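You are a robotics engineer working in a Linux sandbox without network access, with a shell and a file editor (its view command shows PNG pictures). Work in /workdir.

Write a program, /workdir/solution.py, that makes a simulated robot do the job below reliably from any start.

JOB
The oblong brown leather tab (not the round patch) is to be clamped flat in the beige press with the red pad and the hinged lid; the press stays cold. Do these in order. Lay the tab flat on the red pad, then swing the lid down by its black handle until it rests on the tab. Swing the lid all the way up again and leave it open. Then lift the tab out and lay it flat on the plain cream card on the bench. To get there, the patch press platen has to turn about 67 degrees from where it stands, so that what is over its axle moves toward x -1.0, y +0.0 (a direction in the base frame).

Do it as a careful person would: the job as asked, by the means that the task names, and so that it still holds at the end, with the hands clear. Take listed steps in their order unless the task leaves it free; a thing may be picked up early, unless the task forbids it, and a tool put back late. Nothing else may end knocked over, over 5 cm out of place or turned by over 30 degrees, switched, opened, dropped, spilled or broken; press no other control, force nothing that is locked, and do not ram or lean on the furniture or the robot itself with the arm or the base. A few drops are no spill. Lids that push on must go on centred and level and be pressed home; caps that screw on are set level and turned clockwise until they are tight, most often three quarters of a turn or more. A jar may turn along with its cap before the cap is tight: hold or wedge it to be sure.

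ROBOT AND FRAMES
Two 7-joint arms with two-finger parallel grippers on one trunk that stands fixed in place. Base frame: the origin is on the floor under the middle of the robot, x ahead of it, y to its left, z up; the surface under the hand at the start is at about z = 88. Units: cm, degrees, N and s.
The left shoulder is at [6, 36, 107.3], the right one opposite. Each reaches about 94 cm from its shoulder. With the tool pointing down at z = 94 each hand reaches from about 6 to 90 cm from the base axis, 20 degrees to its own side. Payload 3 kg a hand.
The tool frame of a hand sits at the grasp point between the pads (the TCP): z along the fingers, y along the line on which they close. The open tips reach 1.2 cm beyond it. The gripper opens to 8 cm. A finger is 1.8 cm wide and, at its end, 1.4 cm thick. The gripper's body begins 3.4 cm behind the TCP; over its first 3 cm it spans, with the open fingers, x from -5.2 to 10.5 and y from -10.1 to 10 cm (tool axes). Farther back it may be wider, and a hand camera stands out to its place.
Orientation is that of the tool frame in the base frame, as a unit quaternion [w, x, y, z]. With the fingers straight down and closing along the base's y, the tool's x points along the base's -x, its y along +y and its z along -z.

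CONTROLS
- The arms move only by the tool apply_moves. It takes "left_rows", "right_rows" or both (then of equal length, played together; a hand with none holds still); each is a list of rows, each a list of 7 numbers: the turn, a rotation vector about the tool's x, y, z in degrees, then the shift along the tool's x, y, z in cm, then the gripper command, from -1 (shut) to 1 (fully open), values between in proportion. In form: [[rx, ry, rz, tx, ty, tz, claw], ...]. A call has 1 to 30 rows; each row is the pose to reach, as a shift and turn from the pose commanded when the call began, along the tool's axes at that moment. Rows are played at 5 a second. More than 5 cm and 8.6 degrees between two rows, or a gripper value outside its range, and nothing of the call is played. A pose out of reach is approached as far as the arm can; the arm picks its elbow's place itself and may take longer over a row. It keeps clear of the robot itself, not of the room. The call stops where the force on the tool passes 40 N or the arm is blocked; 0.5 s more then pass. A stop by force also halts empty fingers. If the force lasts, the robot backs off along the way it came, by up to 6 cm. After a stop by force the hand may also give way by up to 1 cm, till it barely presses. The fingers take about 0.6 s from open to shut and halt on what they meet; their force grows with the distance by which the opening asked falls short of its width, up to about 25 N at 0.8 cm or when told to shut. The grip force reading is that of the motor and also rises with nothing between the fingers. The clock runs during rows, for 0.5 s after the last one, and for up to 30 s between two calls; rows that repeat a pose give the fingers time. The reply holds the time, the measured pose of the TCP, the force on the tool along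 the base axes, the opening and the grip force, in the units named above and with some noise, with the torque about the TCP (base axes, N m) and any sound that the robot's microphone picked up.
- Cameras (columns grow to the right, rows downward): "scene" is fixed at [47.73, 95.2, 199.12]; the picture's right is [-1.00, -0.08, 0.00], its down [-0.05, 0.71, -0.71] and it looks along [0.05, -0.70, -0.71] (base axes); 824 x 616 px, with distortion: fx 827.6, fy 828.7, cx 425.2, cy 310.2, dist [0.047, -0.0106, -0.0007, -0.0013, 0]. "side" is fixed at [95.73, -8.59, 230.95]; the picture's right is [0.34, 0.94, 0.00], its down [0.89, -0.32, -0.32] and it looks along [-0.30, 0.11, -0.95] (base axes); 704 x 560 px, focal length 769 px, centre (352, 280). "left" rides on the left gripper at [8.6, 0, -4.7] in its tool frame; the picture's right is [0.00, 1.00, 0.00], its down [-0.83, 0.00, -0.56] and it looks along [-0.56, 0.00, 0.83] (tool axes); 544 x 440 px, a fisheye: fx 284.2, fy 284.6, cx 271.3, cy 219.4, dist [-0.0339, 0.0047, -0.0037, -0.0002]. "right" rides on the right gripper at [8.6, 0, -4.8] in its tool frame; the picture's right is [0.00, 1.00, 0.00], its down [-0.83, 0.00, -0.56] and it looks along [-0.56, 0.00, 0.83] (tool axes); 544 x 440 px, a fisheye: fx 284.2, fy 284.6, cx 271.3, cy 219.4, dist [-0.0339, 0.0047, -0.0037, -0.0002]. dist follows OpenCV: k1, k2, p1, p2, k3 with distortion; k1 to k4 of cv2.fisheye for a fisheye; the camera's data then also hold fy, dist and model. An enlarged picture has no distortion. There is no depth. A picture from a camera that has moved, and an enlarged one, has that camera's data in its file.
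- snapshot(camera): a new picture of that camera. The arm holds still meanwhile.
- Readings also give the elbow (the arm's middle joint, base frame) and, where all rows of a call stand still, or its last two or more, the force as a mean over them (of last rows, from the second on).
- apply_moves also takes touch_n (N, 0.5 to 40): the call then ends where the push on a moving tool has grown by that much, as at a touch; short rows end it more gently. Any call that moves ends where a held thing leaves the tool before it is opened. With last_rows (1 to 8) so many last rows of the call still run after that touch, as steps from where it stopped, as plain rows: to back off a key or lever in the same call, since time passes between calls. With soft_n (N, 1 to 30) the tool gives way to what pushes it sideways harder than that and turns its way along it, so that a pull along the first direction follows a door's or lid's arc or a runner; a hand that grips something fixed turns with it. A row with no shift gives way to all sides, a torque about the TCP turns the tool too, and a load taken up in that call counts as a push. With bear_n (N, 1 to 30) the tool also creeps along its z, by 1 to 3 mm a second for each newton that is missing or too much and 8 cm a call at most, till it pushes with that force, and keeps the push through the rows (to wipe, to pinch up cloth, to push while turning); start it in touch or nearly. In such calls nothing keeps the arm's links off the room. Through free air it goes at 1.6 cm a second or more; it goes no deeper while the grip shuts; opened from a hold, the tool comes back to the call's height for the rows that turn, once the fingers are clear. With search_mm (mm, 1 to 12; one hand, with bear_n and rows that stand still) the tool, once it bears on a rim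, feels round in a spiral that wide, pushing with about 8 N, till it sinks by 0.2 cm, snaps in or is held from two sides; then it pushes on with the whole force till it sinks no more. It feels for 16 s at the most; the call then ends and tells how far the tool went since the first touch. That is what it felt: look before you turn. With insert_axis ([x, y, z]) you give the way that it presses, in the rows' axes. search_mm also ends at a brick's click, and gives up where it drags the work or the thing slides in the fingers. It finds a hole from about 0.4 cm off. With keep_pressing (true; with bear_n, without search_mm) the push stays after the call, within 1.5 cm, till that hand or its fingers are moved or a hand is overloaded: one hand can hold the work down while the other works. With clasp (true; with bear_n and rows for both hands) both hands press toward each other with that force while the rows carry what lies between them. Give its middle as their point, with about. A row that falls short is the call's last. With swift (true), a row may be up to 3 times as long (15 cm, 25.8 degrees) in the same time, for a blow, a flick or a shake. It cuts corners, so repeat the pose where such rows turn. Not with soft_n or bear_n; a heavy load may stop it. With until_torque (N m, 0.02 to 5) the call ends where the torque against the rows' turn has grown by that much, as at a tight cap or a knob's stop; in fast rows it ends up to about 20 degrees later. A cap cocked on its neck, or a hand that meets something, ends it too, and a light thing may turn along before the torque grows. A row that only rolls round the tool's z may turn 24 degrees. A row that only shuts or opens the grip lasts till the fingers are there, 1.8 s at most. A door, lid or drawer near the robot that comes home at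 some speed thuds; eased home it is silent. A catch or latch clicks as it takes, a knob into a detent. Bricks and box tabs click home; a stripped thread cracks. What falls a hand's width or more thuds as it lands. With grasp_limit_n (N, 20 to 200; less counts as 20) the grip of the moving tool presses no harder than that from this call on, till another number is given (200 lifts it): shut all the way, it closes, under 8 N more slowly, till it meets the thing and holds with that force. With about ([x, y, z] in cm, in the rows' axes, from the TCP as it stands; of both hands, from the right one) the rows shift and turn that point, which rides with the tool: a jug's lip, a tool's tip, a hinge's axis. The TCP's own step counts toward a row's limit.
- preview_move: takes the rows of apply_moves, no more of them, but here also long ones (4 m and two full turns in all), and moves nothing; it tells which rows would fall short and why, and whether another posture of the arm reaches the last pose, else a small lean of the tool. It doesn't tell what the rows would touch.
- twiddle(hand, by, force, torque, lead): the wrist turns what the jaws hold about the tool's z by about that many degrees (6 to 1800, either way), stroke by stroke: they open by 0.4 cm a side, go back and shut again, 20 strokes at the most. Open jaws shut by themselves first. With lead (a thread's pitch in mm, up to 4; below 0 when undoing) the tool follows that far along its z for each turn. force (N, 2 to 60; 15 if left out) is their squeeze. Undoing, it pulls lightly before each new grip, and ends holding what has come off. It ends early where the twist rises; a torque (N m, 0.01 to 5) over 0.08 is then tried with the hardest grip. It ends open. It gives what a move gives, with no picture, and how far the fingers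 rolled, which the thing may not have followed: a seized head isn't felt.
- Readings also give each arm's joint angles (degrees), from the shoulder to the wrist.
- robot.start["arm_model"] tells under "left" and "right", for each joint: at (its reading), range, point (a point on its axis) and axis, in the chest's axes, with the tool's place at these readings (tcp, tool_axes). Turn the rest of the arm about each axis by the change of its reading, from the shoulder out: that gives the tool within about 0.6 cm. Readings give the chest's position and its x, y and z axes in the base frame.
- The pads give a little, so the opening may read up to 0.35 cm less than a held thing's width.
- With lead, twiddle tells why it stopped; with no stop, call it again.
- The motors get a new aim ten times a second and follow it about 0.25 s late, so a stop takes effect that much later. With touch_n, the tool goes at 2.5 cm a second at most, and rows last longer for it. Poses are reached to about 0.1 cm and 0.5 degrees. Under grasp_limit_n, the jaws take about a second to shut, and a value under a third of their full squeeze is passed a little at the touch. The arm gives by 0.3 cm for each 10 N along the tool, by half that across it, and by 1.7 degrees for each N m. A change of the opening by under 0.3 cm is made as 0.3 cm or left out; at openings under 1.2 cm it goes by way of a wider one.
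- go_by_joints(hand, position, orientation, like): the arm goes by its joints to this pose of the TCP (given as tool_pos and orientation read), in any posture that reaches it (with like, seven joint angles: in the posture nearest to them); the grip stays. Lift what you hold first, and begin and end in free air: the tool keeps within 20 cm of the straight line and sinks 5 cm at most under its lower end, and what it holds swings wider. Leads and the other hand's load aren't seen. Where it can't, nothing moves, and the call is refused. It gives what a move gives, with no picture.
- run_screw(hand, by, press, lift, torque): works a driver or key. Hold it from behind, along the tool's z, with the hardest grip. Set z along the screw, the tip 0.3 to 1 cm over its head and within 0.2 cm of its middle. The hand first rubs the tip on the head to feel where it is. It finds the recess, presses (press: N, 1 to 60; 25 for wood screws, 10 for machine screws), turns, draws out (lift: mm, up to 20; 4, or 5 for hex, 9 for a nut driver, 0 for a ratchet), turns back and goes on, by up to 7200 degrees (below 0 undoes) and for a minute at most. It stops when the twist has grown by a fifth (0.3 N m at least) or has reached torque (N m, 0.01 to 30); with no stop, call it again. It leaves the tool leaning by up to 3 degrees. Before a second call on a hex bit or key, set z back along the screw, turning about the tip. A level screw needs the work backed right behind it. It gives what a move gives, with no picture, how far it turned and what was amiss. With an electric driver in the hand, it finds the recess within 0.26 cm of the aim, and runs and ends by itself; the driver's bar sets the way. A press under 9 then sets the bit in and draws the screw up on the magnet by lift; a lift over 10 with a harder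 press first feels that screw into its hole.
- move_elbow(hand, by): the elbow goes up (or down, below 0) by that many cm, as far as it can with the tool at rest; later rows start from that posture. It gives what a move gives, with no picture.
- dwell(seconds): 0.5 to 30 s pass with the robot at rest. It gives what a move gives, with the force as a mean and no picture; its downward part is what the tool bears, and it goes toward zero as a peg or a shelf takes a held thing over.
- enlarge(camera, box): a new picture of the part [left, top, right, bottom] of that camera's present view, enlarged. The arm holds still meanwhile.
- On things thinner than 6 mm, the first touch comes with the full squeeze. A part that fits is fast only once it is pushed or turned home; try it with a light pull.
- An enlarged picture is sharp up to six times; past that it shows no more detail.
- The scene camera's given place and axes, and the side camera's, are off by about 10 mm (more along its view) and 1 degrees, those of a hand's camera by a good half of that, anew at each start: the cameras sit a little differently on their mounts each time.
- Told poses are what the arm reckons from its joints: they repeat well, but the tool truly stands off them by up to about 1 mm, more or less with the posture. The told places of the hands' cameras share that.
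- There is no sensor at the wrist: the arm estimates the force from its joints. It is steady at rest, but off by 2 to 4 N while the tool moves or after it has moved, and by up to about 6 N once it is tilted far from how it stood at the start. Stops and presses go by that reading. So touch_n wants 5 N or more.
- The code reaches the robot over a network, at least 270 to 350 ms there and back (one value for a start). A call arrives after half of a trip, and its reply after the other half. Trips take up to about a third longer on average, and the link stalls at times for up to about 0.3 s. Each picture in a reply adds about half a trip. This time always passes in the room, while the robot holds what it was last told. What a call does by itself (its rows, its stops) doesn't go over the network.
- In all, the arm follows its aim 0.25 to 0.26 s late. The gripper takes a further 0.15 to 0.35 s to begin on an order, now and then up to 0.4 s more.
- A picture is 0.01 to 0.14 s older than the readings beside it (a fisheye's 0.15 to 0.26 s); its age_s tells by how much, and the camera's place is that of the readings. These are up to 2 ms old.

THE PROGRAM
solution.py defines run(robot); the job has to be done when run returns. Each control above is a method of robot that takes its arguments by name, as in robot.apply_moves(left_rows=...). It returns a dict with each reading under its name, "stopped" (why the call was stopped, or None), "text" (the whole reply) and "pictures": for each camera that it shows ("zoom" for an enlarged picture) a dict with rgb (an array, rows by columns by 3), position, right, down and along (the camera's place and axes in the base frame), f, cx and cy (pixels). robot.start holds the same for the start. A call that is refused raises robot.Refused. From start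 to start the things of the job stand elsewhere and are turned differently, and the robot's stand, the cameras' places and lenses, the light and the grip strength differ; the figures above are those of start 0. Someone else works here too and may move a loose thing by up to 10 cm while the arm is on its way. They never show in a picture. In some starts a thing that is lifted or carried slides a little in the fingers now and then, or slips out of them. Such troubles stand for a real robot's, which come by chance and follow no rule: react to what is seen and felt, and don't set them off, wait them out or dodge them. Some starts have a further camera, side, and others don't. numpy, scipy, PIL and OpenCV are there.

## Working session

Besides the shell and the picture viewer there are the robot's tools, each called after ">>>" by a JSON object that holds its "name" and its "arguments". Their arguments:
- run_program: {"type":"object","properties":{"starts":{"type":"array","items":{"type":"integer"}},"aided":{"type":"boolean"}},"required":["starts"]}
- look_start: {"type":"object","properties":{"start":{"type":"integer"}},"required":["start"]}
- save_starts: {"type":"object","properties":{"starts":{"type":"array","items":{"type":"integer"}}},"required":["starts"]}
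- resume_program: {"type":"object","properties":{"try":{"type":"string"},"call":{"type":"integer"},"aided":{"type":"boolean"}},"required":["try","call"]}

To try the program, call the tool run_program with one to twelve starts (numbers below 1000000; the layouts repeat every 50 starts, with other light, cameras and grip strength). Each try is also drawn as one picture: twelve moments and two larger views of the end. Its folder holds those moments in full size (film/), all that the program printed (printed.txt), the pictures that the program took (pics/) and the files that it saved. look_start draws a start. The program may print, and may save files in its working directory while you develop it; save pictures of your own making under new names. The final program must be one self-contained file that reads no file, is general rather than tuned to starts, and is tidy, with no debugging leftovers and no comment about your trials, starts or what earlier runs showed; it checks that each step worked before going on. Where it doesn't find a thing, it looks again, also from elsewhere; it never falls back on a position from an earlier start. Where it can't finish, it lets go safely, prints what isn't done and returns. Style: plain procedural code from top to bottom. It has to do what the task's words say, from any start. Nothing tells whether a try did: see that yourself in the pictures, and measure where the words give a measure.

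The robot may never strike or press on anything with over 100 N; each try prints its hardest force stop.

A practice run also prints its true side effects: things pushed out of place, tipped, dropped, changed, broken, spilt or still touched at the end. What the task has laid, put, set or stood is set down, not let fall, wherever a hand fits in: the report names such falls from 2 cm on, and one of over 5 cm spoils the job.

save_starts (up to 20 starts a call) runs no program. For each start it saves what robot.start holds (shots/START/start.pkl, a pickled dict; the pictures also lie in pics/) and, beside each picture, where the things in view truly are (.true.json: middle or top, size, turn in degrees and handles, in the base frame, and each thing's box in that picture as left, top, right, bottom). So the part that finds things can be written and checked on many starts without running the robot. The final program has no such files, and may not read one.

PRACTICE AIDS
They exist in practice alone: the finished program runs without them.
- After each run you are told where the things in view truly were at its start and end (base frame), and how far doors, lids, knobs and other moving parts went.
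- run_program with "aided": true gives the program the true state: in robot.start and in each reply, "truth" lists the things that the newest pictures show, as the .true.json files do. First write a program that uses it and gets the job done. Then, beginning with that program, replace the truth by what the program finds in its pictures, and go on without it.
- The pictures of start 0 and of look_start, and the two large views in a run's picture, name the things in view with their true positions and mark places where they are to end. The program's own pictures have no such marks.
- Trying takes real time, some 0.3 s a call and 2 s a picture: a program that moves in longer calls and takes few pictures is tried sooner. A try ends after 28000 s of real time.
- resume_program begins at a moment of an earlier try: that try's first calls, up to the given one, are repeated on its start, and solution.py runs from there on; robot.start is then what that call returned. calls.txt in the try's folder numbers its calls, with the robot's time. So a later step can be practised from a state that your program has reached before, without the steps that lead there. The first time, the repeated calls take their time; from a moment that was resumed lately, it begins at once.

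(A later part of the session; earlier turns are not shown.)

>>> {"name": "run_program", "arguments": {"starts": [3016,3053,3110,3165,3217,3278,3333,3394,3445,3499,3502,3569]}}

```text
start 3016: the program ran to its end; ended at 281 s after 169 calls; force stops 0; side effects: none; picture: runs/030_start3016/film.png
truly, at the start (base frame, cm): leather tab middle [57.3, 1.0, 88.2], turned -109.0 degrees; patch press pad top [77.0, -7.9, 93.2], turned -90.0 degrees; patch press platen middle [81.9, -7.9, 107.8], turned to 69.6 degrees (shut 0.0, open 70.0); laundry card middle [44.2, 19.7, 88.0], turned -45.0 degrees
truly, at the end (base frame, cm): leather tab middle [44.1, 19.7, 88.3], turned -45.0 degrees; patch press pad top [77.0, -7.9, 93.2], turned -90.0 degrees; patch press platen middle [82.0, -7.9, 107.8], turned to 69.9 degrees (shut 0.0, open 70.0); laundry card middle [44.2, 19.7, 88.0], turned -45.0 degrees
truly, parts that move: patch press platen turns from 0 (shut) to 70 (open) degrees: 69.6 at the start, 2.4 to 70 on the way, 69.9 at the end; patch press heat dial turns from 0 (shut) to 180 (open) degrees: 0 at the start, 0 to 0 on the way, 0 at the end; kitchen scale tare button slides from 0 (shut) to 2 (open) mm: -0 at the start, -0 to -0 on the way, -0 at the end; eyelet press lever turns from 0 (shut) to 28 (open) degrees: -0 at the start, -0 to -0 on the way, -0 at the end; battery tester test button slides from 0 (shut) to 3 (open) mm: -0 at the start, -0 to -0 on the way, -0 at the end; yarn winder turning plate turns from 0 (shut) to 360 (open) degrees: -0 at the start, -0 to -0 on the way, -0 at the end; label printer print button slides from 0 (shut) to 3 (open) mm: -0 at the start, -0 to -0 on the way, -0 at the end;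 yarn winder crank turns from 0 (shut) to 360 (open) degrees: -0 at the start, -0 to -0 on the way, -0 at the end
The tab was clamped and lies on the card; the press is open.

start 3053: the program ran to its end; ended at 237 s after 152 calls; force stops 0; side effects: none; picture: runs/030_start3053/film.png
truly, at the start (base frame, cm): leather tab middle [44.9, 19.6, 88.2], turned -76.0 degrees; patch press pad top [82.0, -2.9, 93.2], turned -90.0 degrees; patch press platen middle [86.9, -2.9, 107.8], turned to 69.6 degrees (shut 0.0, open 70.0); laundry card middle [55.5, 7.3, 88.0], turned 6.0 degrees
truly, at the end (base frame, cm): leather tab middle [55.4, 7.2, 88.3], turned 6.0 degrees; patch press pad top [82.0, -2.9, 93.2], turned -90.0 degrees; patch press platen middle [87.0, -2.9, 107.8], turned to 69.9 degrees (shut 0.0, open 70.0); laundry card middle [55.5, 7.3, 88.0], turned 6.0 degrees
truly, parts that move: patch press platen turns from 0 (shut) to 70 (open) degrees: 69.6 at the start, 2.5 to 70 on the way, 69.9 at the end; patch press heat dial turns from 0 (shut) to 180 (open) degrees: 0 at the start, 0 to 0 on the way, 0 at the end; kitchen scale tare button slides from 0 (shut) to 2 (open) mm: -0 at the start, -0 to -0 on the way, -0 at the end; eyelet press lever turns from 0 (shut) to 28 (open) degrees: -0 at the start, -0 to -0 on the way, -0 at the end; yarn winder turning plate turns from 0 (shut) to 360 (open) degrees: -0 at the start, -0 to -0 on the way, -0 at the end; label printer print button slides from 0 (shut) to 3 (open) mm: -0 at the start, -0 to -0 on the way, -0 at the end; yarn winder crank turns from 0 (shut) to 360 (open) degrees: -0 at the start, -0 to -0 on the way, -0 at the end
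The tab was clamped and lies on the card; the press is open.

start 3110: the program ran to its end; ended at 235 s after 153 calls; force stops 0; side effects: none; picture: runs/030_start3110/film.png
truly, at the start (base frame, cm): leather tab middle [42.7, 5.6, 88.2], turned -172.0 degrees; patch press pad top [77.0, -7.9, 93.2], turned -90.0 degrees; patch press platen middle [81.9, -7.9, 107.8], turned to 69.6 degrees (shut 0.0, open 70.0); laundry card middle [46.7, 18.3, 88.0], turned -100.0 degrees
truly, at the end (base frame, cm): leather tab middle [46.6, 18.4, 88.3], turned -99.0 degrees; patch press pad top [77.0, -7.9, 93.2], turned -90.0 degrees; patch press platen middle [82.0, -7.9, 107.8], turned to 69.9 degrees (shut 0.0, open 70.0); laundry card middle [46.7, 18.3, 88.0], turned -100.0 degrees
truly, parts that move: patch press platen turns from 0 (shut) to 70 (open) degrees: 69.6 at the start, 2.5 to 70 on the way, 69.9 at the end; patch press heat dial turns from 0 (shut) to 180 (open) degrees: 0 at the start, 0 to 0 on the way, 0 at the end; kitchen scale tare button slides from 0 (shut) to 2 (open) mm: -0 at the start, -0 to -0 on the way, -0 at the end; eyelet press lever turns from 0 (shut) to 28 (open) degrees: -0 at the start, -0 to -0 on the way, -0 at the end; battery tester test button slides from 0 (shut) to 3 (open) mm: -0 at the start, -0 to -0 on the way, -0 at the end; yarn winder turning plate turns from 0 (shut) to 360 (open) degrees: -0 at the start, -0 to -0 on the way, -0 at the end; yarn winder crank turns from 0 (shut) to 360 (open) degrees: -0 at the start, -0 to -0 on the way, -0 at the end; label printer print button slides from 0 (shut) to 3 (open) mm: -0 at the start, -0 to -0 on the way, -0 at the end
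The tab was clamped and lies on the card; the press is open.

start 3165: the program ran to its end; ended at 258 s after 155 calls; force stops 0; side effects: none; picture: runs/030_start3165/film.png
truly, at the start (base frame, cm): leather tab middle [52.8, 12.7, 88.2], turned -178.0 degrees; patch press pad top [77.0, -7.9, 93.2], turned -90.0 degrees; patch press platen middle [81.9, -7.9, 107.8], turned to 69.6 degrees (shut 0.0, open 70.0); laundry card middle [52.2, 20.0, 88.0], turned -157.0 degrees
truly, at the end (base frame, cm): leather tab middle [52.3, 20.1, 88.3], turned 23.0 degrees; patch press pad top [77.0, -7.9, 93.2], turned -90.0 degrees; patch press platen middle [82.0, -7.9, 107.8], turned to 69.9 degrees (shut 0.0, open 70.0); laundry card middle [52.2, 20.0, 88.0], turned -157.0 degrees
truly, parts that move: patch press platen turns from 0 (shut) to 70 (open) degrees: 69.6 at the start, 2.5 to 70 on the way, 69.9 at the end; patch press heat dial turns from 0 (shut) to 180 (open) degrees: 0 at the start, 0 to 0 on the way, 0 at the end; kitchen scale tare button slides from 0 (shut) to 2 (open) mm: -0 at the start, -0 to -0 on the way, -0 at the end; eyelet press lever turns from 0 (shut) to 28 (open) degrees: -0 at the start, -0 to -0 on the way, -0 at the end; battery tester test button slides from 0 (shut) to 3 (open) mm: -0 at the start, -0 to -0 on the way, -0 at the end; yarn winder turning plate turns from 0 (shut) to 360 (open) degrees: -0 at the start, -0 to -0 on the way, -0 at the end; label printer print button slides from 0 (shut) to 3 (open) mm: -0 at the start, -0 to -0 on the way, -0 at the end; yarn winder crank turns from 0 (shut) to 360 (open) degrees: -0 at the start, -0 to -0 on the way, -0 at the end
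The tab was clamped and lies on the card; the press is open.

start 3217: the program ran to its end; ended at 243 s after 154 calls; force stops 0; side effects: none; picture: runs/030_start3217/film.png
truly, at the start (base frame, cm): leather tab middle [49.3, 2.3, 88.2], turned 167.0 degrees; patch press pad top [77.0, -12.9, 93.2], turned -90.0 degrees; patch press platen middle [81.9, -12.9, 107.8], turned to 69.6 degrees (shut 0.0, open 70.0); laundry card middle [36.2, 11.0, 88.0], turned 78.0 degrees
truly, at the end (base frame, cm): leather tab middle [36.2, 11.1, 88.3], turned 78.0 degrees; patch press pad top [77.0, -12.9, 93.2], turned -90.0 degrees; patch press platen middle [82.0, -12.9, 107.8], turned to 69.9 degrees (shut 0.0, open 70.0); laundry card middle [36.2, 11.0, 88.0], turned 78.0 degrees
truly, parts that move: patch press platen turns from 0 (shut) to 70 (open) degrees: 69.6 at the start, 2.5 to 70 on the way, 69.9 at the end; patch press heat dial turns from 0 (shut) to 180 (open) degrees: 0 at the start, 0 to 0 on the way, 0 at the end; kitchen scale tare button slides from 0 (shut) to 2 (open) mm: -0 at the start, -0 to -0 on the way, -0 at the end; eyelet press lever turns from 0 (shut) to 28 (open) degrees: -0 at the start, -0 to -0 on the way, -0 at the end; yarn winder turning plate turns from 0 (shut) to 360 (open) degrees: -0 at the start, -0 to -0 on the way, -0 at the end; yarn winder crank turns from 0 (shut) to 360 (open) degrees: -0 at the start, -0 to -0 on the way, -0 at the end; label printer print button slides from 0 (shut) to 3 (open) mm: -0 at the start, -0 to -0 on the way, -0 at the end
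The tab was clamped and lies on the card; the press is open.

start 3278: the program ran to its end; ended at 244 s after 153 calls; force stops 0; side effects: none; picture: runs/030_start3278/film.png
truly, at the start (base frame, cm): leather tab middle [43.0, 3.0, 88.2], turned 170.0 degrees; patch press pad top [77.0, -17.9, 93.2], turned -90.0 degrees; patch press platen middle [81.9, -17.9, 107.8], turned to 69.6 degrees (shut 0.0, open 70.0); laundry card middle [46.8, 19.4, 88.0], turned -46.0 degrees
truly, at the end (base frame, cm): leather tab middle [46.6, 19.5, 88.3], turned 134.0 degrees; patch press pad top [77.0, -17.9, 93.2], turned -90.0 degrees; patch press platen middle [82.0, -17.9, 107.8], turned to 69.9 degrees (shut 0.0, open 70.0); laundry card middle [46.8, 19.4, 88.0], turned -46.0 degrees; iron-on patch middle [50.0, -35.0, 88.1], turned 90.0 degrees
truly, parts that move: patch press platen turns from 0 (shut) to 70 (open) degrees: 69.6 at the start, 2.4 to 70 on the way, 69.9 at the end; patch press heat dial turns from 0 (shut) to 180 (open) degrees: 0 at the start, 0 to 0 on the way, 0 at the end; kitchen scale tare button slides from 0 (shut) to 2 (open) mm: -0 at the start, -0 to -0 on the way, -0 at the end; eyelet press lever turns from 0 (shut) to 28 (open) degrees: -0 at the start, -0 to -0 on the way, -0 at the end; battery tester test button slides from 0 (shut) to 3 (open) mm: -0 at the start, -0 to -0 on the way, -0 at the end; yarn winder turning plate turns from 0 (shut) to 360 (open) degrees: -0 at the start, -0 to -0 on the way, -0 at the end; yarn winder crank turns from 0 (shut) to 360 (open) degrees: -0 at the start, -0 to -0 on the way, -0 at the end
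The tab was clamped and lies on the card; the press is open.

start 3333: the program ran to its end; ended at 247 s after 154 calls; force stops 0; side effects: none; picture: runs/030_start3333/film.png
truly, at the start (base frame, cm): leather tab middle [58.4, 19.9, 88.2], turned 43.0 degrees; patch press pad top [77.0, -7.9, 93.2], turned -90.0 degrees; patch press platen middle [81.9, -7.9, 107.8], turned to 69.6 degrees (shut 0.0, open 70.0); laundry card middle [44.7, 8.1, 88.0], turned 103.0 degrees
truly, at the end (base frame, cm): leather tab middle [44.6, 8.2, 88.3], turned 103.0 degrees; patch press pad top [77.0, -7.9, 93.2], turned -90.0 degrees; patch press platen middle [82.0, -7.9, 107.8], turned to 69.9 degrees (shut 0.0, open 70.0); laundry card middle [44.7, 8.1, 88.0], turned 103.0 degrees
truly, parts that move: patch press platen turns from 0 (shut) to 70 (open) degrees: 69.6 at the start, 2.5 to 70 on the way, 69.9 at the end; patch press heat dial turns from 0 (shut) to 180 (open) degrees: 0 at the start, 0 to 0 on the way, 0 at the end; kitchen scale tare button slides from 0 (shut) to 2 (open) mm: -0 at the start, -0 to -0 on the way, -0 at the end; eyelet press lever turns from 0 (shut) to 28 (open) degrees: -0 at the start, -0 to -0 on the way, -0 at the end; battery tester test button slides from 0 (shut) to 3 (open) mm: -0 at the start, -0 to -0 on the way, -0 at the end; label printer print button slides from 0 (shut) to 3 (open) mm: -0 at the start, -0 to -0 on the way, -0 at the end; yarn winder turning plate turns from 0 (shut) to 360 (open) degrees: -0 at the start, -0 to -0 on the way, -0 at the end; yarn winder crank turns from 0 (shut) to 360 (open) degrees: -0 at the start, -0 to -0 on the way, -0 at the end
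The tab was clamped and lies on the card; the press is open.

start 3394: the program ran to its end; ended at 271 s after 168 calls; force stops 0; side effects: none; picture: runs/030_start3394/film.png
truly, at the start (base frame, cm): leather tab middle [45.0, 31.5, 88.2], turned 21.0 degrees; patch press pad top [77.0, 2.1, 93.2], turned -90.0 degrees; patch press platen middle [81.9, 2.1, 107.8], turned to 69.6 degrees (shut 0.0, open 70.0); laundry card middle [56.8, 18.8, 88.0], turned -179.0 degrees
truly, at the end (base frame, cm): leather tab middle [56.7, 18.6, 88.3], turned -180.0 degrees; patch press pad top [77.0, 2.1, 93.2], turned -90.0 degrees; patch press platen middle [82.0, 2.1, 107.8], turned to 69.9 degrees (shut 0.0, open 70.0); laundry card middle [56.8, 18.8, 88.0], turned -180.0 degrees
truly, parts that move: patch press platen turns from 0 (shut) to 70 (open) degrees: 69.6 at the start, 2.5 to 70 on the way, 69.9 at the end; patch press heat dial turns from 0 (shut) to 180 (open) degrees: 0 at the start, 0 to 0 on the way, 0 at the end; kitchen scale tare button slides from 0 (shut) to 2 (open) mm: -0 at the start, -0 to -0 on the way, -0 at the end; eyelet press lever turns from 0 (shut) to 28 (open) degrees: -0 at the start, -0 to -0 on the way, -0 at the end; battery tester test button slides from 0 (shut) to 3 (open) mm: -0 at the start, -0 to -0 on the way, -0 at the end; yarn winder turning plate turns from 0 (shut) to 360 (open) degrees: -0 at the start, -0 to -0 on the way, -0 at the end; yarn winder crank turns from 0 (shut) to 360 (open) degrees: -0 at the start, -0 to -0 on the way, -0 at the end; label printer print button slides from 0 (shut) to 3 (open) mm: -0 at the start, -0 to -0 on the way, -0 at the end
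The tab was clamped and lies on the card; the press is open.

start 3445: the program ran to its end; ended at 259 s after 169 calls; force stops 0; side effects: none; picture: runs/030_start3445/film.png
truly, at the start (base frame, cm): leather tab middle [49.2, -2.1, 88.2], turned -146.0 degrees; patch press pad top [77.0, -17.9, 93.2], turned -90.0 degrees; patch press platen middle [81.9, -17.9, 107.8], turned to 69.6 degrees (shut 0.0, open 70.0); laundry card middle [53.3, 18.1, 88.0], turned 51.0 degrees
truly, at the end (base frame, cm): leather tab middle [53.5, 18.4, 88.3], turned -129.0 degrees; patch press pad top [77.0, -17.9, 93.2], turned -90.0 degrees; patch press platen middle [82.0, -17.9, 107.8], turned to 69.9 degrees (shut 0.0, open 70.0); laundry card middle [53.3, 18.1, 88.0], turned 51.0 degrees; iron-on patch middle [50.0, -35.0, 88.1], turned 90.0 degrees
truly, parts that move: patch press platen turns from 0 (shut) to 70 (open) degrees: 69.6 at the start, 2.6 to 70 on the way, 69.9 at the end; patch press heat dial turns from 0 (shut) to 180 (open) degrees: 0 at the start, 0 to 0 on the way, 0 at the end; kitchen scale tare button slides from 0 (shut) to 2 (open) mm: -0 at the start, -0 to -0 on the way, -0 at the end; eyelet press lever turns from 0 (shut) to 28 (open) degrees: -0 at the start, -0 to -0 on the way, -0 at the end; battery tester test button slides from 0 (shut) to 3 (open) mm: -0 at the start, -0 to -0 on the way, -0 at the end; label printer print button slides from 0 (shut) to 3 (open) mm: -0 at the start, -0 to -0 on the way, -0 at the end; yarn winder turning plate turns from 0 (shut) to 360 (open) degrees: -0 at the start, -0 to -0 on the way, -0 at the end; yarn winder crank turns from 0 (shut) to 360 (open) degrees: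 -0 at the start, -0 to -0 on the way, -0 at the end
The tab was clamped and lies on the card; the press is open.

start 3499: the program ran to its end; ended at 271 s after 168 calls; force stops 0; side effects: none; picture: runs/030_start3499/film.png
truly, at the start (base frame, cm): leather tab middle [48.4, -3.6, 88.2], turned 178.0 degrees; patch press pad top [77.0, -17.9, 93.2], turned -90.0 degrees; patch press platen middle [81.9, -17.9, 107.8], turned to 69.6 degrees (shut 0.0, open 70.0); laundry card middle [57.2, 16.7, 88.0], turned -65.0 degrees
truly, at the end (base frame, cm): leather tab middle [57.1, 16.8, 88.3], turned 115.0 degrees; patch press pad top [77.0, -17.9, 93.2], turned -90.0 degrees; patch press platen middle [82.0, -17.9, 107.8], turned to 69.9 degrees (shut 0.0, open 70.0); laundry card middle [57.2, 16.7, 88.0], turned -65.0 degrees; iron-on patch middle [50.0, -35.0, 88.1], turned 90.0 degrees
truly, parts that move: patch press platen turns from 0 (shut) to 70 (open) degrees: 69.6 at the start, 2.4 to 70 on the way, 69.9 at the end; patch press heat dial turns from 0 (shut) to 180 (open) degrees: 0 at the start, 0 to 0 on the way, 0 at the end; kitchen scale tare button slides from 0 (shut) to 2 (open) mm: -0 at the start, -0 to -0 on the way, -0 at the end; eyelet press lever turns from 0 (shut) to 28 (open) degrees: -0 at the start, -0 to -0 on the way, -0 at the end; battery tester test button slides from 0 (shut) to 3 (open) mm: -0 at the start, -0 to -0 on the way, -0 at the end; label printer print button slides from 0 (shut) to 3 (open) mm: -0 at the start, -0 to -0 on the way, -0 at the end; yarn winder turning plate turns from 0 (shut) to 360 (open) degrees: -0 at the start, -0 to -0 on the way, -0 at the end; yarn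 winder crank turns from 0 (shut) to 360 (open) degrees: -0 at the start, -0 to -0 on the way, -0 at the end
The tab was clamped and lies on the card; the press is open.

start 3502: the program ran to its end; ended at 260 s after 167 calls; force stops 0; side effects: none; picture: runs/030_start3502/film.png
truly, at the start (base frame, cm): leather tab middle [46.0, 9.6, 88.2], turned -125.0 degrees; patch press pad top [77.0, -7.8, 93.2], turned -90.0 degrees; patch press platen middle [81.9, -7.8, 107.8], turned to 69.6 degrees (shut 0.0, open 70.0); laundry card middle [56.3, 30.8, 88.0], turned 163.0 degrees
truly, at the end (base frame, cm): leather tab middle [56.1, 30.8, 88.3], turned -17.0 degrees; patch press pad top [77.0, -7.8, 93.2], turned -90.0 degrees; patch press platen middle [82.0, -7.8, 107.8], turned to 69.9 degrees (shut 0.0, open 70.0); laundry card middle [56.3, 30.8, 88.0], turned 163.0 degrees
truly, parts that move: patch press platen turns from 0 (shut) to 70 (open) degrees: 69.6 at the start, 2.5 to 70 on the way, 69.9 at the end; patch press heat dial turns from 0 (shut) to 180 (open) degrees: 0 at the start, 0 to 0 on the way, 0 at the end; kitchen scale tare button slides from 0 (shut) to 2 (open) mm: -0 at the start, -0 to -0 on the way, -0 at the end; eyelet press lever turns from 0 (shut) to 28 (open) degrees: -0 at the start, -0 to -0 on the way, -0 at the end; battery tester test button slides from 0 (shut) to 3 (open) mm: -0 at the start, -0 to -0 on the way, -0 at the end; label printer print button slides from 0 (shut) to 3 (open) mm: -0 at the start, -0 to -0 on the way, -0 at the end; yarn winder turning plate turns from 0 (shut) to 360 (open) degrees: -0 at the start, -0 to -0 on the way, -0 at the end; yarn winder crank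 turns from 0 (shut) to 360 (open) degrees: -0 at the start, -0 to -0 on the way, -0 at the end
The tab was clamped and lies on the card; the press is open.

start 3569: the program ran to its end; ended at 266 s after 164 calls; force stops 0; side effects: none; picture: runs/030_start3569/film.png
truly, at the start (base frame, cm): leather tab middle [44.7, -8.3, 88.2], turned -77.0 degrees; patch press pad top [77.0, -12.9, 93.2], turned -90.0 degrees; patch press platen middle [81.9, -12.9, 107.8], turned to 69.6 degrees (shut 0.0, open 70.0); laundry card middle [44.9, 12.4, 88.0], turned 135.0 degrees
truly, at the end (base frame, cm): leather tab middle [44.7, 12.3, 88.3], turned -45.0 degrees; patch press pad top [77.0, -12.9, 93.2], turned -90.0 degrees; patch press platen middle [82.0, -12.9, 107.8], turned to 69.9 degrees (shut 0.0, open 70.0); laundry card middle [44.9, 12.4, 88.0], turned 135.0 degrees
truly, parts that move: patch press platen turns from 0 (shut) to 70 (open) degrees: 69.6 at the start, 2.4 to 70 on the way, 69.9 at the end; patch press heat dial turns from 0 (shut) to 180 (open) degrees: 0 at the start, 0 to 0 on the way, 0 at the end; kitchen scale tare button slides from 0 (shut) to 2 (open) mm: -0 at the start, -0 to -0 on the way, -0 at the end; eyelet press lever turns from 0 (shut) to 28 (open) degrees: -0 at the start, -0 to -0 on the way, -0 at the end; yarn winder turning plate turns from 0 (shut) to 360 (open) degrees: -0 at the start, -0 to -0 on the way, -0 at the end; yarn winder crank turns from 0 (shut) to 360 (open) degrees: -0 at the start, -0 to -0 on the way, -0 at the end; battery tester test button slides from 0 (shut) to 3 (open) mm: -0 at the start, -0 to -0 on the way, -0 at the end
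The tab was clamped and lies on the card; the press is open.
```

>>> {"name": "run_program", "arguments": {"starts": [4006,4059,4111,4164,4226,4280,4335,4391,4446,4473,4538,4593]}}

```text
start 4006: the program ran to its end; ended at 313 s after 200 calls; force stops 0; side effects: none; picture: runs/031_start4006/film.png
truly, at the start (base frame, cm): leather tab middle [50.7, -9.3, 88.2], turned -92.0 degrees; patch press pad top [77.0, -7.9, 93.2], turned -90.0 degrees; patch press platen middle [81.9, -7.9, 107.8], turned to 69.6 degrees (shut 0.0, open 70.0); laundry card middle [52.6, 20.5, 88.0], turned 79.0 degrees
truly, at the end (base frame, cm): leather tab middle [52.5, 20.6, 88.3], turned -100.0 degrees; patch press pad top [77.0, -7.9, 93.2], turned -90.0 degrees; patch press platen middle [82.0, -7.9, 107.8], turned to 69.9 degrees (shut 0.0, open 70.0); laundry card middle [52.6, 20.5, 88.0], turned 80.0 degrees
truly, parts that move: patch press platen turns from 0 (shut) to 70 (open) degrees: 69.6 at the start, 2.4 to 70 on the way, 69.9 at the end; patch press heat dial turns from 0 (shut) to 180 (open) degrees: 0 at the start, 0 to 0 on the way, 0 at the end; kitchen scale tare button slides from 0 (shut) to 2 (open) mm: -0 at the start, -0 to -0 on the way, -0 at the end; eyelet press lever turns from 0 (shut) to 28 (open) degrees: -0 at the start, -0 to -0 on the way, -0 at the end; battery tester test button slides from 0 (shut) to 3 (open) mm: -0 at the start, -0 to -0 on the way, -0 at the end; yarn winder turning plate turns from 0 (shut) to 360 (open) degrees: -0 at the start, -0 to -0 on the way, -0 at the end; label printer print button slides from 0 (shut) to 3 (open) mm: -0 at the start, -0 to -0 on the way, -0 at the end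; yarn winder crank turns from 0 (shut) to 360 (open) degrees: -0 at the start, -0 to -0 on the way, -0 at the end
The tab slipped out of the fingers and is taken up again.
The tab slipped out of the fingers and is taken up again.
The tab was clamped and lies on the card; the press is open.

start 4059: the program ran to its end; ended at 241 s after 153 calls; force stops 0; side effects: none; picture: runs/031_start4059/film.png
truly, at the start (base frame, cm): leather tab middle [47.8, 3.0, 88.2], turned 46.0 degrees; patch press pad top [77.0, -2.9, 93.2], turned -90.0 degrees; patch press platen middle [81.9, -2.9, 107.8], turned to 69.6 degrees (shut 0.0, open 70.0); laundry card middle [59.0, 27.9, 88.0], turned -142.0 degrees
truly, at the end (base frame, cm): leather tab middle [59.1, 28.1, 88.3], turned 38.0 degrees; patch press pad top [77.0, -2.9, 93.2], turned -90.0 degrees; patch press platen middle [82.0, -2.9, 107.8], turned to 70.0 degrees (shut 0.0, open 70.0); laundry card middle [59.0, 27.9, 88.0], turned -142.0 degrees
truly, parts that move: patch press platen turns from 0 (shut) to 70 (open) degrees: 69.6 at the start, 2.5 to 70 on the way, 70 at the end; patch press heat dial turns from 0 (shut) to 180 (open) degrees: 0 at the start, 0 to 0 on the way, 0 at the end; kitchen scale tare button slides from 0 (shut) to 2 (open) mm: -0 at the start, -0 to -0 on the way, -0 at the end; eyelet press lever turns from 0 (shut) to 28 (open) degrees: -0 at the start, -0 to -0 on the way, -0 at the end; battery tester test button slides from 0 (shut) to 3 (open) mm: -0 at the start, -0 to -0 on the way, -0 at the end; label printer print button slides from 0 (shut) to 3 (open) mm: -0 at the start, -0 to -0 on the way, -0 at the end; yarn winder turning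 plate turns from 0 (shut) to 360 (open) degrees: -0 at the start, -0 to -0 on the way, -0 at the end; yarn winder crank turns from 0 (shut) to 360 (open) degrees: -0 at the start, -0 to -0 on the way, -0 at the end
The tab was clamped and lies on the card; the press is open.

start 4111: the program ran to its end; ended at 124 s after 86 calls; force stops 0; side effects: none; picture: runs/031_start4111/film.png
truly, at the start (base frame, cm): leather tab middle [45.5, -7.0, 88.2], turned 131.0 degrees; patch press pad top [77.0, -12.9, 93.2], turned -90.0 degrees; patch press platen middle [81.9, -12.9, 107.8], turned to 69.6 degrees (shut 0.0, open 70.0); laundry card middle [50.5, 10.3, 88.0], turned -164.0 degrees
truly, at the end (base frame, cm): leather tab middle [75.8, -12.8, 93.4], turned 160.0 degrees; patch press pad top [77.0, -12.9, 93.2], turned -90.0 degrees; patch press platen middle [81.9, -12.9, 107.8], turned to 69.6 degrees (shut 0.0, open 70.0); laundry card middle [50.5, 10.3, 88.0], turned -164.0 degrees
truly, parts that move: patch press platen turns from 0 (shut) to 70 (open) degrees: 69.6 at the start, 69.6 to 69.6 on the way, 69.6 at the end; patch press heat dial turns from 0 (shut) to 180 (open) degrees: 0 at the start, 0 to 0 on the way, 0 at the end; kitchen scale tare button slides from 0 (shut) to 2 (open) mm: -0 at the start, -0 to -0 on the way, -0 at the end; eyelet press lever turns from 0 (shut) to 28 (open) degrees: -0 at the start, -0 to -0 on the way, -0 at the end; yarn winder turning plate turns from 0 (shut) to 360 (open) degrees: -0 at the start, -0 to -0 on the way, -0 at the end; label printer print button slides from 0 (shut) to 3 (open) mm: -0 at the start, -0 to -0 on the way, -0 at the end
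Stopped because the handle was not found. Not done: swing the lid down onto it, swing the lid up, lay the tab on the card.

start 4164: the program ran to its end; ended at 238 s after 152 calls; force stops 0; side effects: none; picture: runs/031_start4164/film.png
truly, at the start (base frame, cm): leather tab middle [50.1, 14.8, 88.2], turned -37.0 degrees; patch press pad top [82.0, -2.9, 93.2], turned -90.0 degrees; patch press platen middle [86.9, -2.9, 107.8], turned to 69.6 degrees (shut 0.0, open 70.0); laundry card middle [60.4, 43.8, 88.0], turned -135.0 degrees
truly, at the end (base frame, cm): leather tab middle [60.4, 43.9, 88.3], turned -135.0 degrees; patch press pad top [82.0, -2.9, 93.2], turned -90.0 degrees; patch press platen middle [86.9, -2.9, 107.8], turned to 69.4 degrees (shut 0.0, open 70.0); laundry card middle [60.4, 43.8, 88.0], turned -135.0 degrees
truly, parts that move: patch press platen turns from 0 (shut) to 70 (open) degrees: 69.6 at the start, 2.5 to 70 on the way, 69.4 at the end; patch press heat dial turns from 0 (shut) to 180 (open) degrees: 0 at the start, 0 to 0 on the way, 0 at the end; kitchen scale tare button slides from 0 (shut) to 2 (open) mm: -0 at the start, -0 to -0 on the way, -0 at the end; eyelet press lever turns from 0 (shut) to 28 (open) degrees: -0 at the start, -0 to -0 on the way, -0 at the end; peg drawer slides from 0 (shut) to 520 (open) mm: 0 at the start, 0 to 0 on the way, 0 at the end; battery tester test button slides from 0 (shut) to 3 (open) mm: -0 at the start, -0 to -0 on the way, -0 at the end; label printer print button slides from 0 (shut) to 3 (open) mm: -0 at the start, -0 to -0 on the way, -0 at the end; yarn winder turning plate turns from 0 (shut) to 360 (open) degrees: -0 at the start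, -0 to -0 on the way, -0 at the end
The tab was clamped and lies on the card; the press is open.

start 4226: the program ran to its end; ended at 245 s after 153 calls; force stops 0; side effects: none; picture: runs/031_start4226/film.png
truly, at the start (base frame, cm): leather tab middle [45.1, 22.3, 88.2], turned 128.0 degrees; patch press pad top [77.0, -2.8, 93.2], turned -90.0 degrees; patch press platen middle [81.9, -2.8, 107.8], turned to 69.6 degrees (shut 0.0, open 70.0); laundry card middle [44.4, 37.8, 88.0], turned 6.0 degrees
truly, at the end (base frame, cm): leather tab middle [44.5, 38.0, 88.3], turned 6.0 degrees; patch press pad top [77.0, -2.8, 93.2], turned -90.0 degrees; patch press platen middle [82.0, -2.8, 107.8], turned to 69.9 degrees (shut 0.0, open 70.0); laundry card middle [44.4, 37.8, 88.0], turned 6.0 degrees
truly, parts that move: patch press platen turns from 0 (shut) to 70 (open) degrees: 69.6 at the start, 2.5 to 70 on the way, 69.9 at the end; patch press heat dial turns from 0 (shut) to 180 (open) degrees: 0 at the start, 0 to 0 on the way, 0 at the end; kitchen scale tare button slides from 0 (shut) to 2 (open) mm: -0 at the start, -0 to -0 on the way, -0 at the end; eyelet press lever turns from 0 (shut) to 28 (open) degrees: -0 at the start, -0 to -0 on the way, -0 at the end; battery tester test button slides from 0 (shut) to 3 (open) mm: -0 at the start, -0 to -0 on the way, -0 at the end; yarn winder turning plate turns from 0 (shut) to 360 (open) degrees: -0 at the start, -0 to -0 on the way, -0 at the end; yarn winder crank turns from 0 (shut) to 360 (open) degrees: -0 at the start, -0 to -0 on the way, -0 at the end
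The tab was clamped and lies on the card; the press is open.

start 4280: the program ran to its end; ended at 291 s after 192 calls; force stops 0; side effects: none; picture: runs/031_start4280/film.png
truly, at the start (base frame, cm): leather tab middle [42.3, 18.0, 88.2], turned -90.0 degrees; patch press pad top [82.0, -2.9, 93.2], turned -90.0 degrees; patch press platen middle [86.9, -2.9, 107.8], turned to 69.6 degrees (shut 0.0, open 70.0); laundry card middle [56.2, 27.8, 88.0], turned -19.0 degrees
truly, at the end (base frame, cm): leather tab middle [56.0, 27.8, 88.3], turned 161.0 degrees; patch press pad top [82.0, -2.9, 93.2], turned -90.0 degrees; patch press platen middle [86.9, -2.9, 107.8], turned to 69.7 degrees (shut 0.0, open 70.0); laundry card middle [56.2, 27.8, 88.0], turned -19.0 degrees
truly, parts that move: patch press platen turns from 0 (shut) to 70 (open) degrees: 69.6 at the start, 2.4 to 70 on the way, 69.7 at the end; patch press heat dial turns from 0 (shut) to 180 (open) degrees: 0 at the start, 0 to 0 on the way, 0 at the end; kitchen scale tare button slides from 0 (shut) to 2 (open) mm: -0 at the start, -0 to -0 on the way, -0 at the end; eyelet press lever turns from 0 (shut) to 28 (open) degrees: -0 at the start, -0 to -0 on the way, -0 at the end; battery tester test button slides from 0 (shut) to 3 (open) mm: -0 at the start, -0 to -0 on the way, -0 at the end; yarn winder turning plate turns from 0 (shut) to 360 (open) degrees: -0 at the start, -0 to -0 on the way, -0 at the end; label printer print button slides from 0 (shut) to 3 (open) mm: -0 at the start, -0 to -0 on the way, -0 at the end; yarn winder crank turns from 0 (shut) to 360 (open) degrees: -0 at the start, -0 to -0 on the way, -0 at the end
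The tab slipped out of the fingers and is taken up again.
The tab was clamped and lies on the card; the press is open.

start 4335: the program ran to its end; ended at 248 s after 152 calls; force stops 0; side effects: none; picture: runs/031_start4335/film.png
truly, at the start (base frame, cm): leather tab middle [50.5, -4.4, 88.2], turned -54.0 degrees; patch press pad top [77.0, -7.9, 93.2], turned -90.0 degrees; patch press platen middle [81.9, -7.9, 107.8], turned to 69.6 degrees (shut 0.0, open 70.0); laundry card middle [59.2, 40.2, 88.0], turned 93.0 degrees
truly, at the end (base frame, cm): leather tab middle [59.1, 40.4, 88.3], turned -87.0 degrees; patch press pad top [77.0, -7.9, 93.2], turned -90.0 degrees; patch press platen middle [82.0, -7.9, 107.8], turned to 69.9 degrees (shut 0.0, open 70.0); laundry card middle [59.2, 40.2, 88.0], turned 93.0 degrees
truly, parts that move: patch press platen turns from 0 (shut) to 70 (open) degrees: 69.6 at the start, 2.5 to 70 on the way, 69.9 at the end; patch press heat dial turns from 0 (shut) to 180 (open) degrees: 0 at the start, 0 to 0 on the way, 0 at the end; kitchen scale tare button slides from 0 (shut) to 2 (open) mm: -0 at the start, -0 to -0 on the way, -0 at the end; eyelet press lever turns from 0 (shut) to 28 (open) degrees: -0 at the start, -0 to -0 on the way, -0 at the end; battery tester test button slides from 0 (shut) to 3 (open) mm: -0 at the start, -0 to -0 on the way, -0 at the end; label printer print button slides from 0 (shut) to 3 (open) mm: -0 at the start, -0 to -0 on the way, -0 at the end; ultrasonic cleaner start button slides from 0 (shut) to 3 (open) mm: -0 at the start, -0 to -0 on the way, -0 at the end; yarn winder turning plate turns from 0 (shut) to 360 (open) degrees: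 -0 at the start, -0 to -0 on the way, -0 at the end
The tab was clamped and lies on the card; the press is open.

start 4391: the program ran to its end; ended at 250 s after 152 calls; force stops 0; side effects: none; picture: runs/031_start4391/film.png
truly, at the start (base frame, cm): leather tab middle [46.7, 0.6, 88.2], turned -72.0 degrees; patch press pad top [82.0, -7.9, 93.2], turned -90.0 degrees; patch press platen middle [86.9, -7.9, 107.8], turned to 69.6 degrees (shut 0.0, open 70.0); laundry card middle [64.8, 16.2, 88.0], turned -179.0 degrees
truly, at the end (base frame, cm): leather tab middle [64.7, 16.1, 88.3], turned 0.0 degrees; patch press pad top [82.0, -7.9, 93.2], turned -90.0 degrees; patch press platen middle [87.0, -7.9, 107.8], turned to 69.8 degrees (shut 0.0, open 70.0); laundry card middle [64.8, 16.2, 88.0], turned -180.0 degrees
truly, parts that move: patch press platen turns from 0 (shut) to 70 (open) degrees: 69.6 at the start, 2.5 to 69.9 on the way, 69.8 at the end; patch press heat dial turns from 0 (shut) to 180 (open) degrees: 0 at the start, 0 to 0 on the way, 0 at the end; kitchen scale tare button slides from 0 (shut) to 2 (open) mm: -0 at the start, -0 to -0 on the way, -0 at the end; eyelet press lever turns from 0 (shut) to 28 (open) degrees: -0 at the start, -0 to -0 on the way, -0 at the end; label printer print button slides from 0 (shut) to 3 (open) mm: -0 at the start, -0 to -0 on the way, -0 at the end; battery tester test button slides from 0 (shut) to 3 (open) mm: -0 at the start, -0 to -0 on the way, -0 at the end; yarn winder turning plate turns from 0 (shut) to 360 (open) degrees: -0 at the start, -0 to -0 on the way, -0 at the end; yarn winder crank turns from 0 (shut) to 360 (open) degrees: -0 at the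 start, -0 to -0 on the way, -0 at the end
The tab was clamped and lies on the card; the press is open.

start 4446: the program ran to its end; ended at 248 s after 152 calls; force stops 0; side effects: none; picture: runs/031_start4446/film.png
truly, at the start (base frame, cm): leather tab middle [37.9, 20.3, 88.2], turned -87.0 degrees; patch press pad top [77.0, -2.9, 93.2], turned -90.0 degrees; patch press platen middle [81.9, -2.9, 107.8], turned to 69.6 degrees (shut 0.0, open 70.0); laundry card middle [54.4, 40.1, 88.0], turned -68.0 degrees
truly, at the end (base frame, cm): leather tab middle [54.3, 40.1, 88.3], turned -68.0 degrees; patch press pad top [77.0, -2.9, 93.2], turned -90.0 degrees; patch press platen middle [82.0, -2.9, 107.8], turned to 69.9 degrees (shut 0.0, open 70.0); laundry card middle [54.4, 40.1, 88.0], turned -68.0 degrees
truly, parts that move: patch press platen turns from 0 (shut) to 70 (open) degrees: 69.6 at the start, 2.5 to 70 on the way, 69.9 at the end; patch press heat dial turns from 0 (shut) to 180 (open) degrees: 0 at the start, 0 to 0 on the way, 0 at the end; kitchen scale tare button slides from 0 (shut) to 2 (open) mm: -0 at the start, -0 to -0 on the way, -0 at the end; eyelet press lever turns from 0 (shut) to 28 (open) degrees: -0 at the start, -0 to -0 on the way, -0 at the end; battery tester test button slides from 0 (shut) to 3 (open) mm: -0 at the start, -0 to -0 on the way, -0 at the end; label printer print button slides from 0 (shut) to 3 (open) mm: -0 at the start, -0 to -0 on the way, -0 at the end; yarn winder turning plate turns from 0 (shut) to 360 (open) degrees: -0 at the start, -0 to -0 on the way, -0 at the end; yarn winder crank turns from 0 (shut) to 360 (open) degrees: -0 at the start, -0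 to -0 on the way, -0 at the end
The tab was clamped and lies on the card; the press is open.

start 4473: the program ran to its end; ended at 260 s after 168 calls; force stops 0; side effects: none; picture: runs/031_start4473/film.png
truly, at the start (base frame, cm): leather tab middle [45.4, -0.1, 88.2], turned -142.0 degrees; patch press pad top [77.0, -2.9, 93.2], turned -90.0 degrees; patch press platen middle [81.9, -2.9, 107.8], turned to 69.6 degrees (shut 0.0, open 70.0); laundry card middle [51.6, 37.8, 88.0], turned -86.0 degrees
truly, at the end (base frame, cm): leather tab middle [51.6, 38.0, 88.3], turned -86.0 degrees; patch press pad top [77.0, -2.9, 93.2], turned -90.0 degrees; patch press platen middle [82.0, -2.9, 107.8], turned to 69.9 degrees (shut 0.0, open 70.0); laundry card middle [51.6, 37.8, 88.0], turned -86.0 degrees
truly, parts that move: patch press platen turns from 0 (shut) to 70 (open) degrees: 69.6 at the start, 2.5 to 70 on the way, 69.9 at the end; patch press heat dial turns from 0 (shut) to 180 (open) degrees: 0 at the start, 0 to 0 on the way, 0 at the end; kitchen scale tare button slides from 0 (shut) to 2 (open) mm: -0 at the start, -0 to -0 on the way, -0 at the end; eyelet press lever turns from 0 (shut) to 28 (open) degrees: -0 at the start, -0 to -0 on the way, -0 at the end; battery tester test button slides from 0 (shut) to 3 (open) mm: -0 at the start, -0 to -0 on the way, -0 at the end; yarn winder turning plate turns from 0 (shut) to 360 (open) degrees: -0 at the start, -0 to -0 on the way, -0 at the end; yarn winder crank turns from 0 (shut) to 360 (open) degrees: -0 at the start, -0 to -0 on the way, -0 at the end
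The tab was clamped and lies on the card; the press is open.

start 4538: the program ran to its end; ended at 275 s after 177 calls; force stops 0; side effects: none; picture: runs/031_start4538/film.png
truly, at the start (base frame, cm): leather tab middle [54.4, 7.9, 88.2], turned -57.0 degrees; patch press pad top [77.0, -7.9, 93.2], turned -90.0 degrees; patch press platen middle [81.9, -7.9, 107.8], turned to 69.6 degrees (shut 0.0, open 70.0); laundry card middle [46.8, 39.0, 88.0], turned 146.0 degrees
truly, at the end (base frame, cm): leather tab middle [46.9, 38.9, 88.3], turned -34.0 degrees; patch press pad top [77.0, -7.9, 93.2], turned -90.0 degrees; patch press platen middle [82.0, -7.9, 107.8], turned to 69.9 degrees (shut 0.0, open 70.0); laundry card middle [46.9, 39.0, 88.0], turned 146.0 degrees
truly, parts that move: patch press platen turns from 0 (shut) to 70 (open) degrees: 69.6 at the start, 2.4 to 70 on the way, 69.9 at the end; patch press heat dial turns from 0 (shut) to 180 (open) degrees: 0 at the start, 0 to 0 on the way, 0 at the end; kitchen scale tare button slides from 0 (shut) to 2 (open) mm: -0 at the start, -0 to -0 on the way, -0 at the end; eyelet press lever turns from 0 (shut) to 28 (open) degrees: -0 at the start, -0 to -0 on the way, -0 at the end; battery tester test button slides from 0 (shut) to 3 (open) mm: -0 at the start, -0 to -0 on the way, -0 at the end; yarn winder turning plate turns from 0 (shut) to 360 (open) degrees: -0 at the start, -0 to -0 on the way, -0 at the end; label printer print button slides from 0 (shut) to 3 (open) mm: -0 at the start, -0 to -0 on the way, -0 at the end; yarn winder crank turns from 0 (shut) to 360 (open) degrees: -0 at the start, -0 to -0 on the way, -0 at the end
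The tab slipped out of the fingers and is taken up again.
The tab was clamped and lies on the card; the press is open.

start 4593: the program ran to its end; ended at 241 s after 152 calls; force stops 0; side effects: none; picture: runs/031_start4593/film.png
truly, at the start (base frame, cm): leather tab middle [52.1, 6.0, 88.2], turned -34.0 degrees; patch press pad top [77.0, -7.9, 93.2], turned -90.0 degrees; patch press platen middle [81.9, -7.9, 107.8], turned to 69.6 degrees (shut 0.0, open 70.0); laundry card middle [51.8, 19.5, 88.0], turned -93.0 degrees
truly, at the end (base frame, cm): leather tab middle [51.8, 19.6, 88.3], turned -93.0 degrees; patch press pad top [77.0, -7.9, 93.2], turned -90.0 degrees; patch press platen middle [82.0, -7.9, 107.8], turned to 69.9 degrees (shut 0.0, open 70.0); laundry card middle [51.8, 19.5, 88.0], turned -93.0 degrees
truly, parts that move: patch press platen turns from 0 (shut) to 70 (open) degrees: 69.6 at the start, 2.5 to 70 on the way, 69.9 at the end; patch press heat dial turns from 0 (shut) to 180 (open) degrees: 0 at the start, 0 to 0 on the way, 0 at the end; kitchen scale tare button slides from 0 (shut) to 2 (open) mm: -0 at the start, -0 to -0 on the way, -0 at the end; eyelet press lever turns from 0 (shut) to 28 (open) degrees: -0 at the start, -0 to -0 on the way, -0 at the end; battery tester test button slides from 0 (shut) to 3 (open) mm: -0 at the start, -0 to -0 on the way, -0 at the end; yarn winder turning plate turns from 0 (shut) to 360 (open) degrees: -0 at the start, -0 to -0 on the way, -0 at the end; label printer print button slides from 0 (shut) to 3 (open) mm: -0 at the start, -0 to -0 on the way, -0 at the end; yarn winder crank turns from 0 (shut) to 360 (open) degrees: -0 at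 the start, -0 to -0 on the way, -0 at the end
The tab was clamped and lies on the card; the press is open.
```

```bash
cd /workdir && tail -n 14 runs/031_start4111/calls.txt | tr '\n' ';'; echo; ls runs/031_start4111/pics/*.png | xargs -n1 basename | tail -n 6 | tr '\n' ' '; grep -h "plan_bar" runs/0{21,22,26}_*/log.txt | sort | uniq -c | cut -c1-50
```

```text
73 108.9 s preview_move;74 110.3 s apply_moves;75 111.7 s dwell;76 112.0 s snapshot;77 112.6 s preview_move;78 114.5 s apply_moves;79 115.9 s dwell;80 116.2 s snapshot;81 117.1 s preview_move;82 120.8 s apply_moves;83 121.1 s preview_move;84 122.2 s apply_moves;85 122.5 s preview_move;86 123.6 s apply_moves;
059_left.png 064_left.png 069_left.png 072_left.png 094_left.png 098_left.png       2 plan_bar_grip  -> ('left', 24, 20, 0.7) (0
      5 plan_bar_grip  -> ('right', 20, 15, 0.7) (
      1 plan_bar_grip  -> ('right', 22, 0, 0.7) (0
      1 plan_bar_grip  -> ('right', 26, 10, 0.7) (
      1 plan_bar_grip  -> ('right', 36, 10, 0.7) (
     17 plan_bar_grip  -> (20, 15, 0.7) (0.1s)
      1 plan_bar_grip  -> (20, 15, 0.7) (0.2s)
      7 plan_bar_grip  -> (22, 0, 0.7) (0.1s)
      1 plan_bar_grip  -> (22, 0, 0.7) (0.2s)
      3 plan_bar_grip  -> (22, 10, 0.7) (0.1s)
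      1 plan_bar_grip  -> (22, 10, 0.7) (0.2s)
      6 plan_bar_grip  -> (26, 10, 0.7) (0.1s)
      4 plan_bar_grip  -> (28, 5, 0.7) (0.1s)
      2 plan_bar_grip  -> (30, 20, 0.7) (0.1s)
      2 plan_bar_grip  -> (36, 10, 0.7) (0.1s)
```

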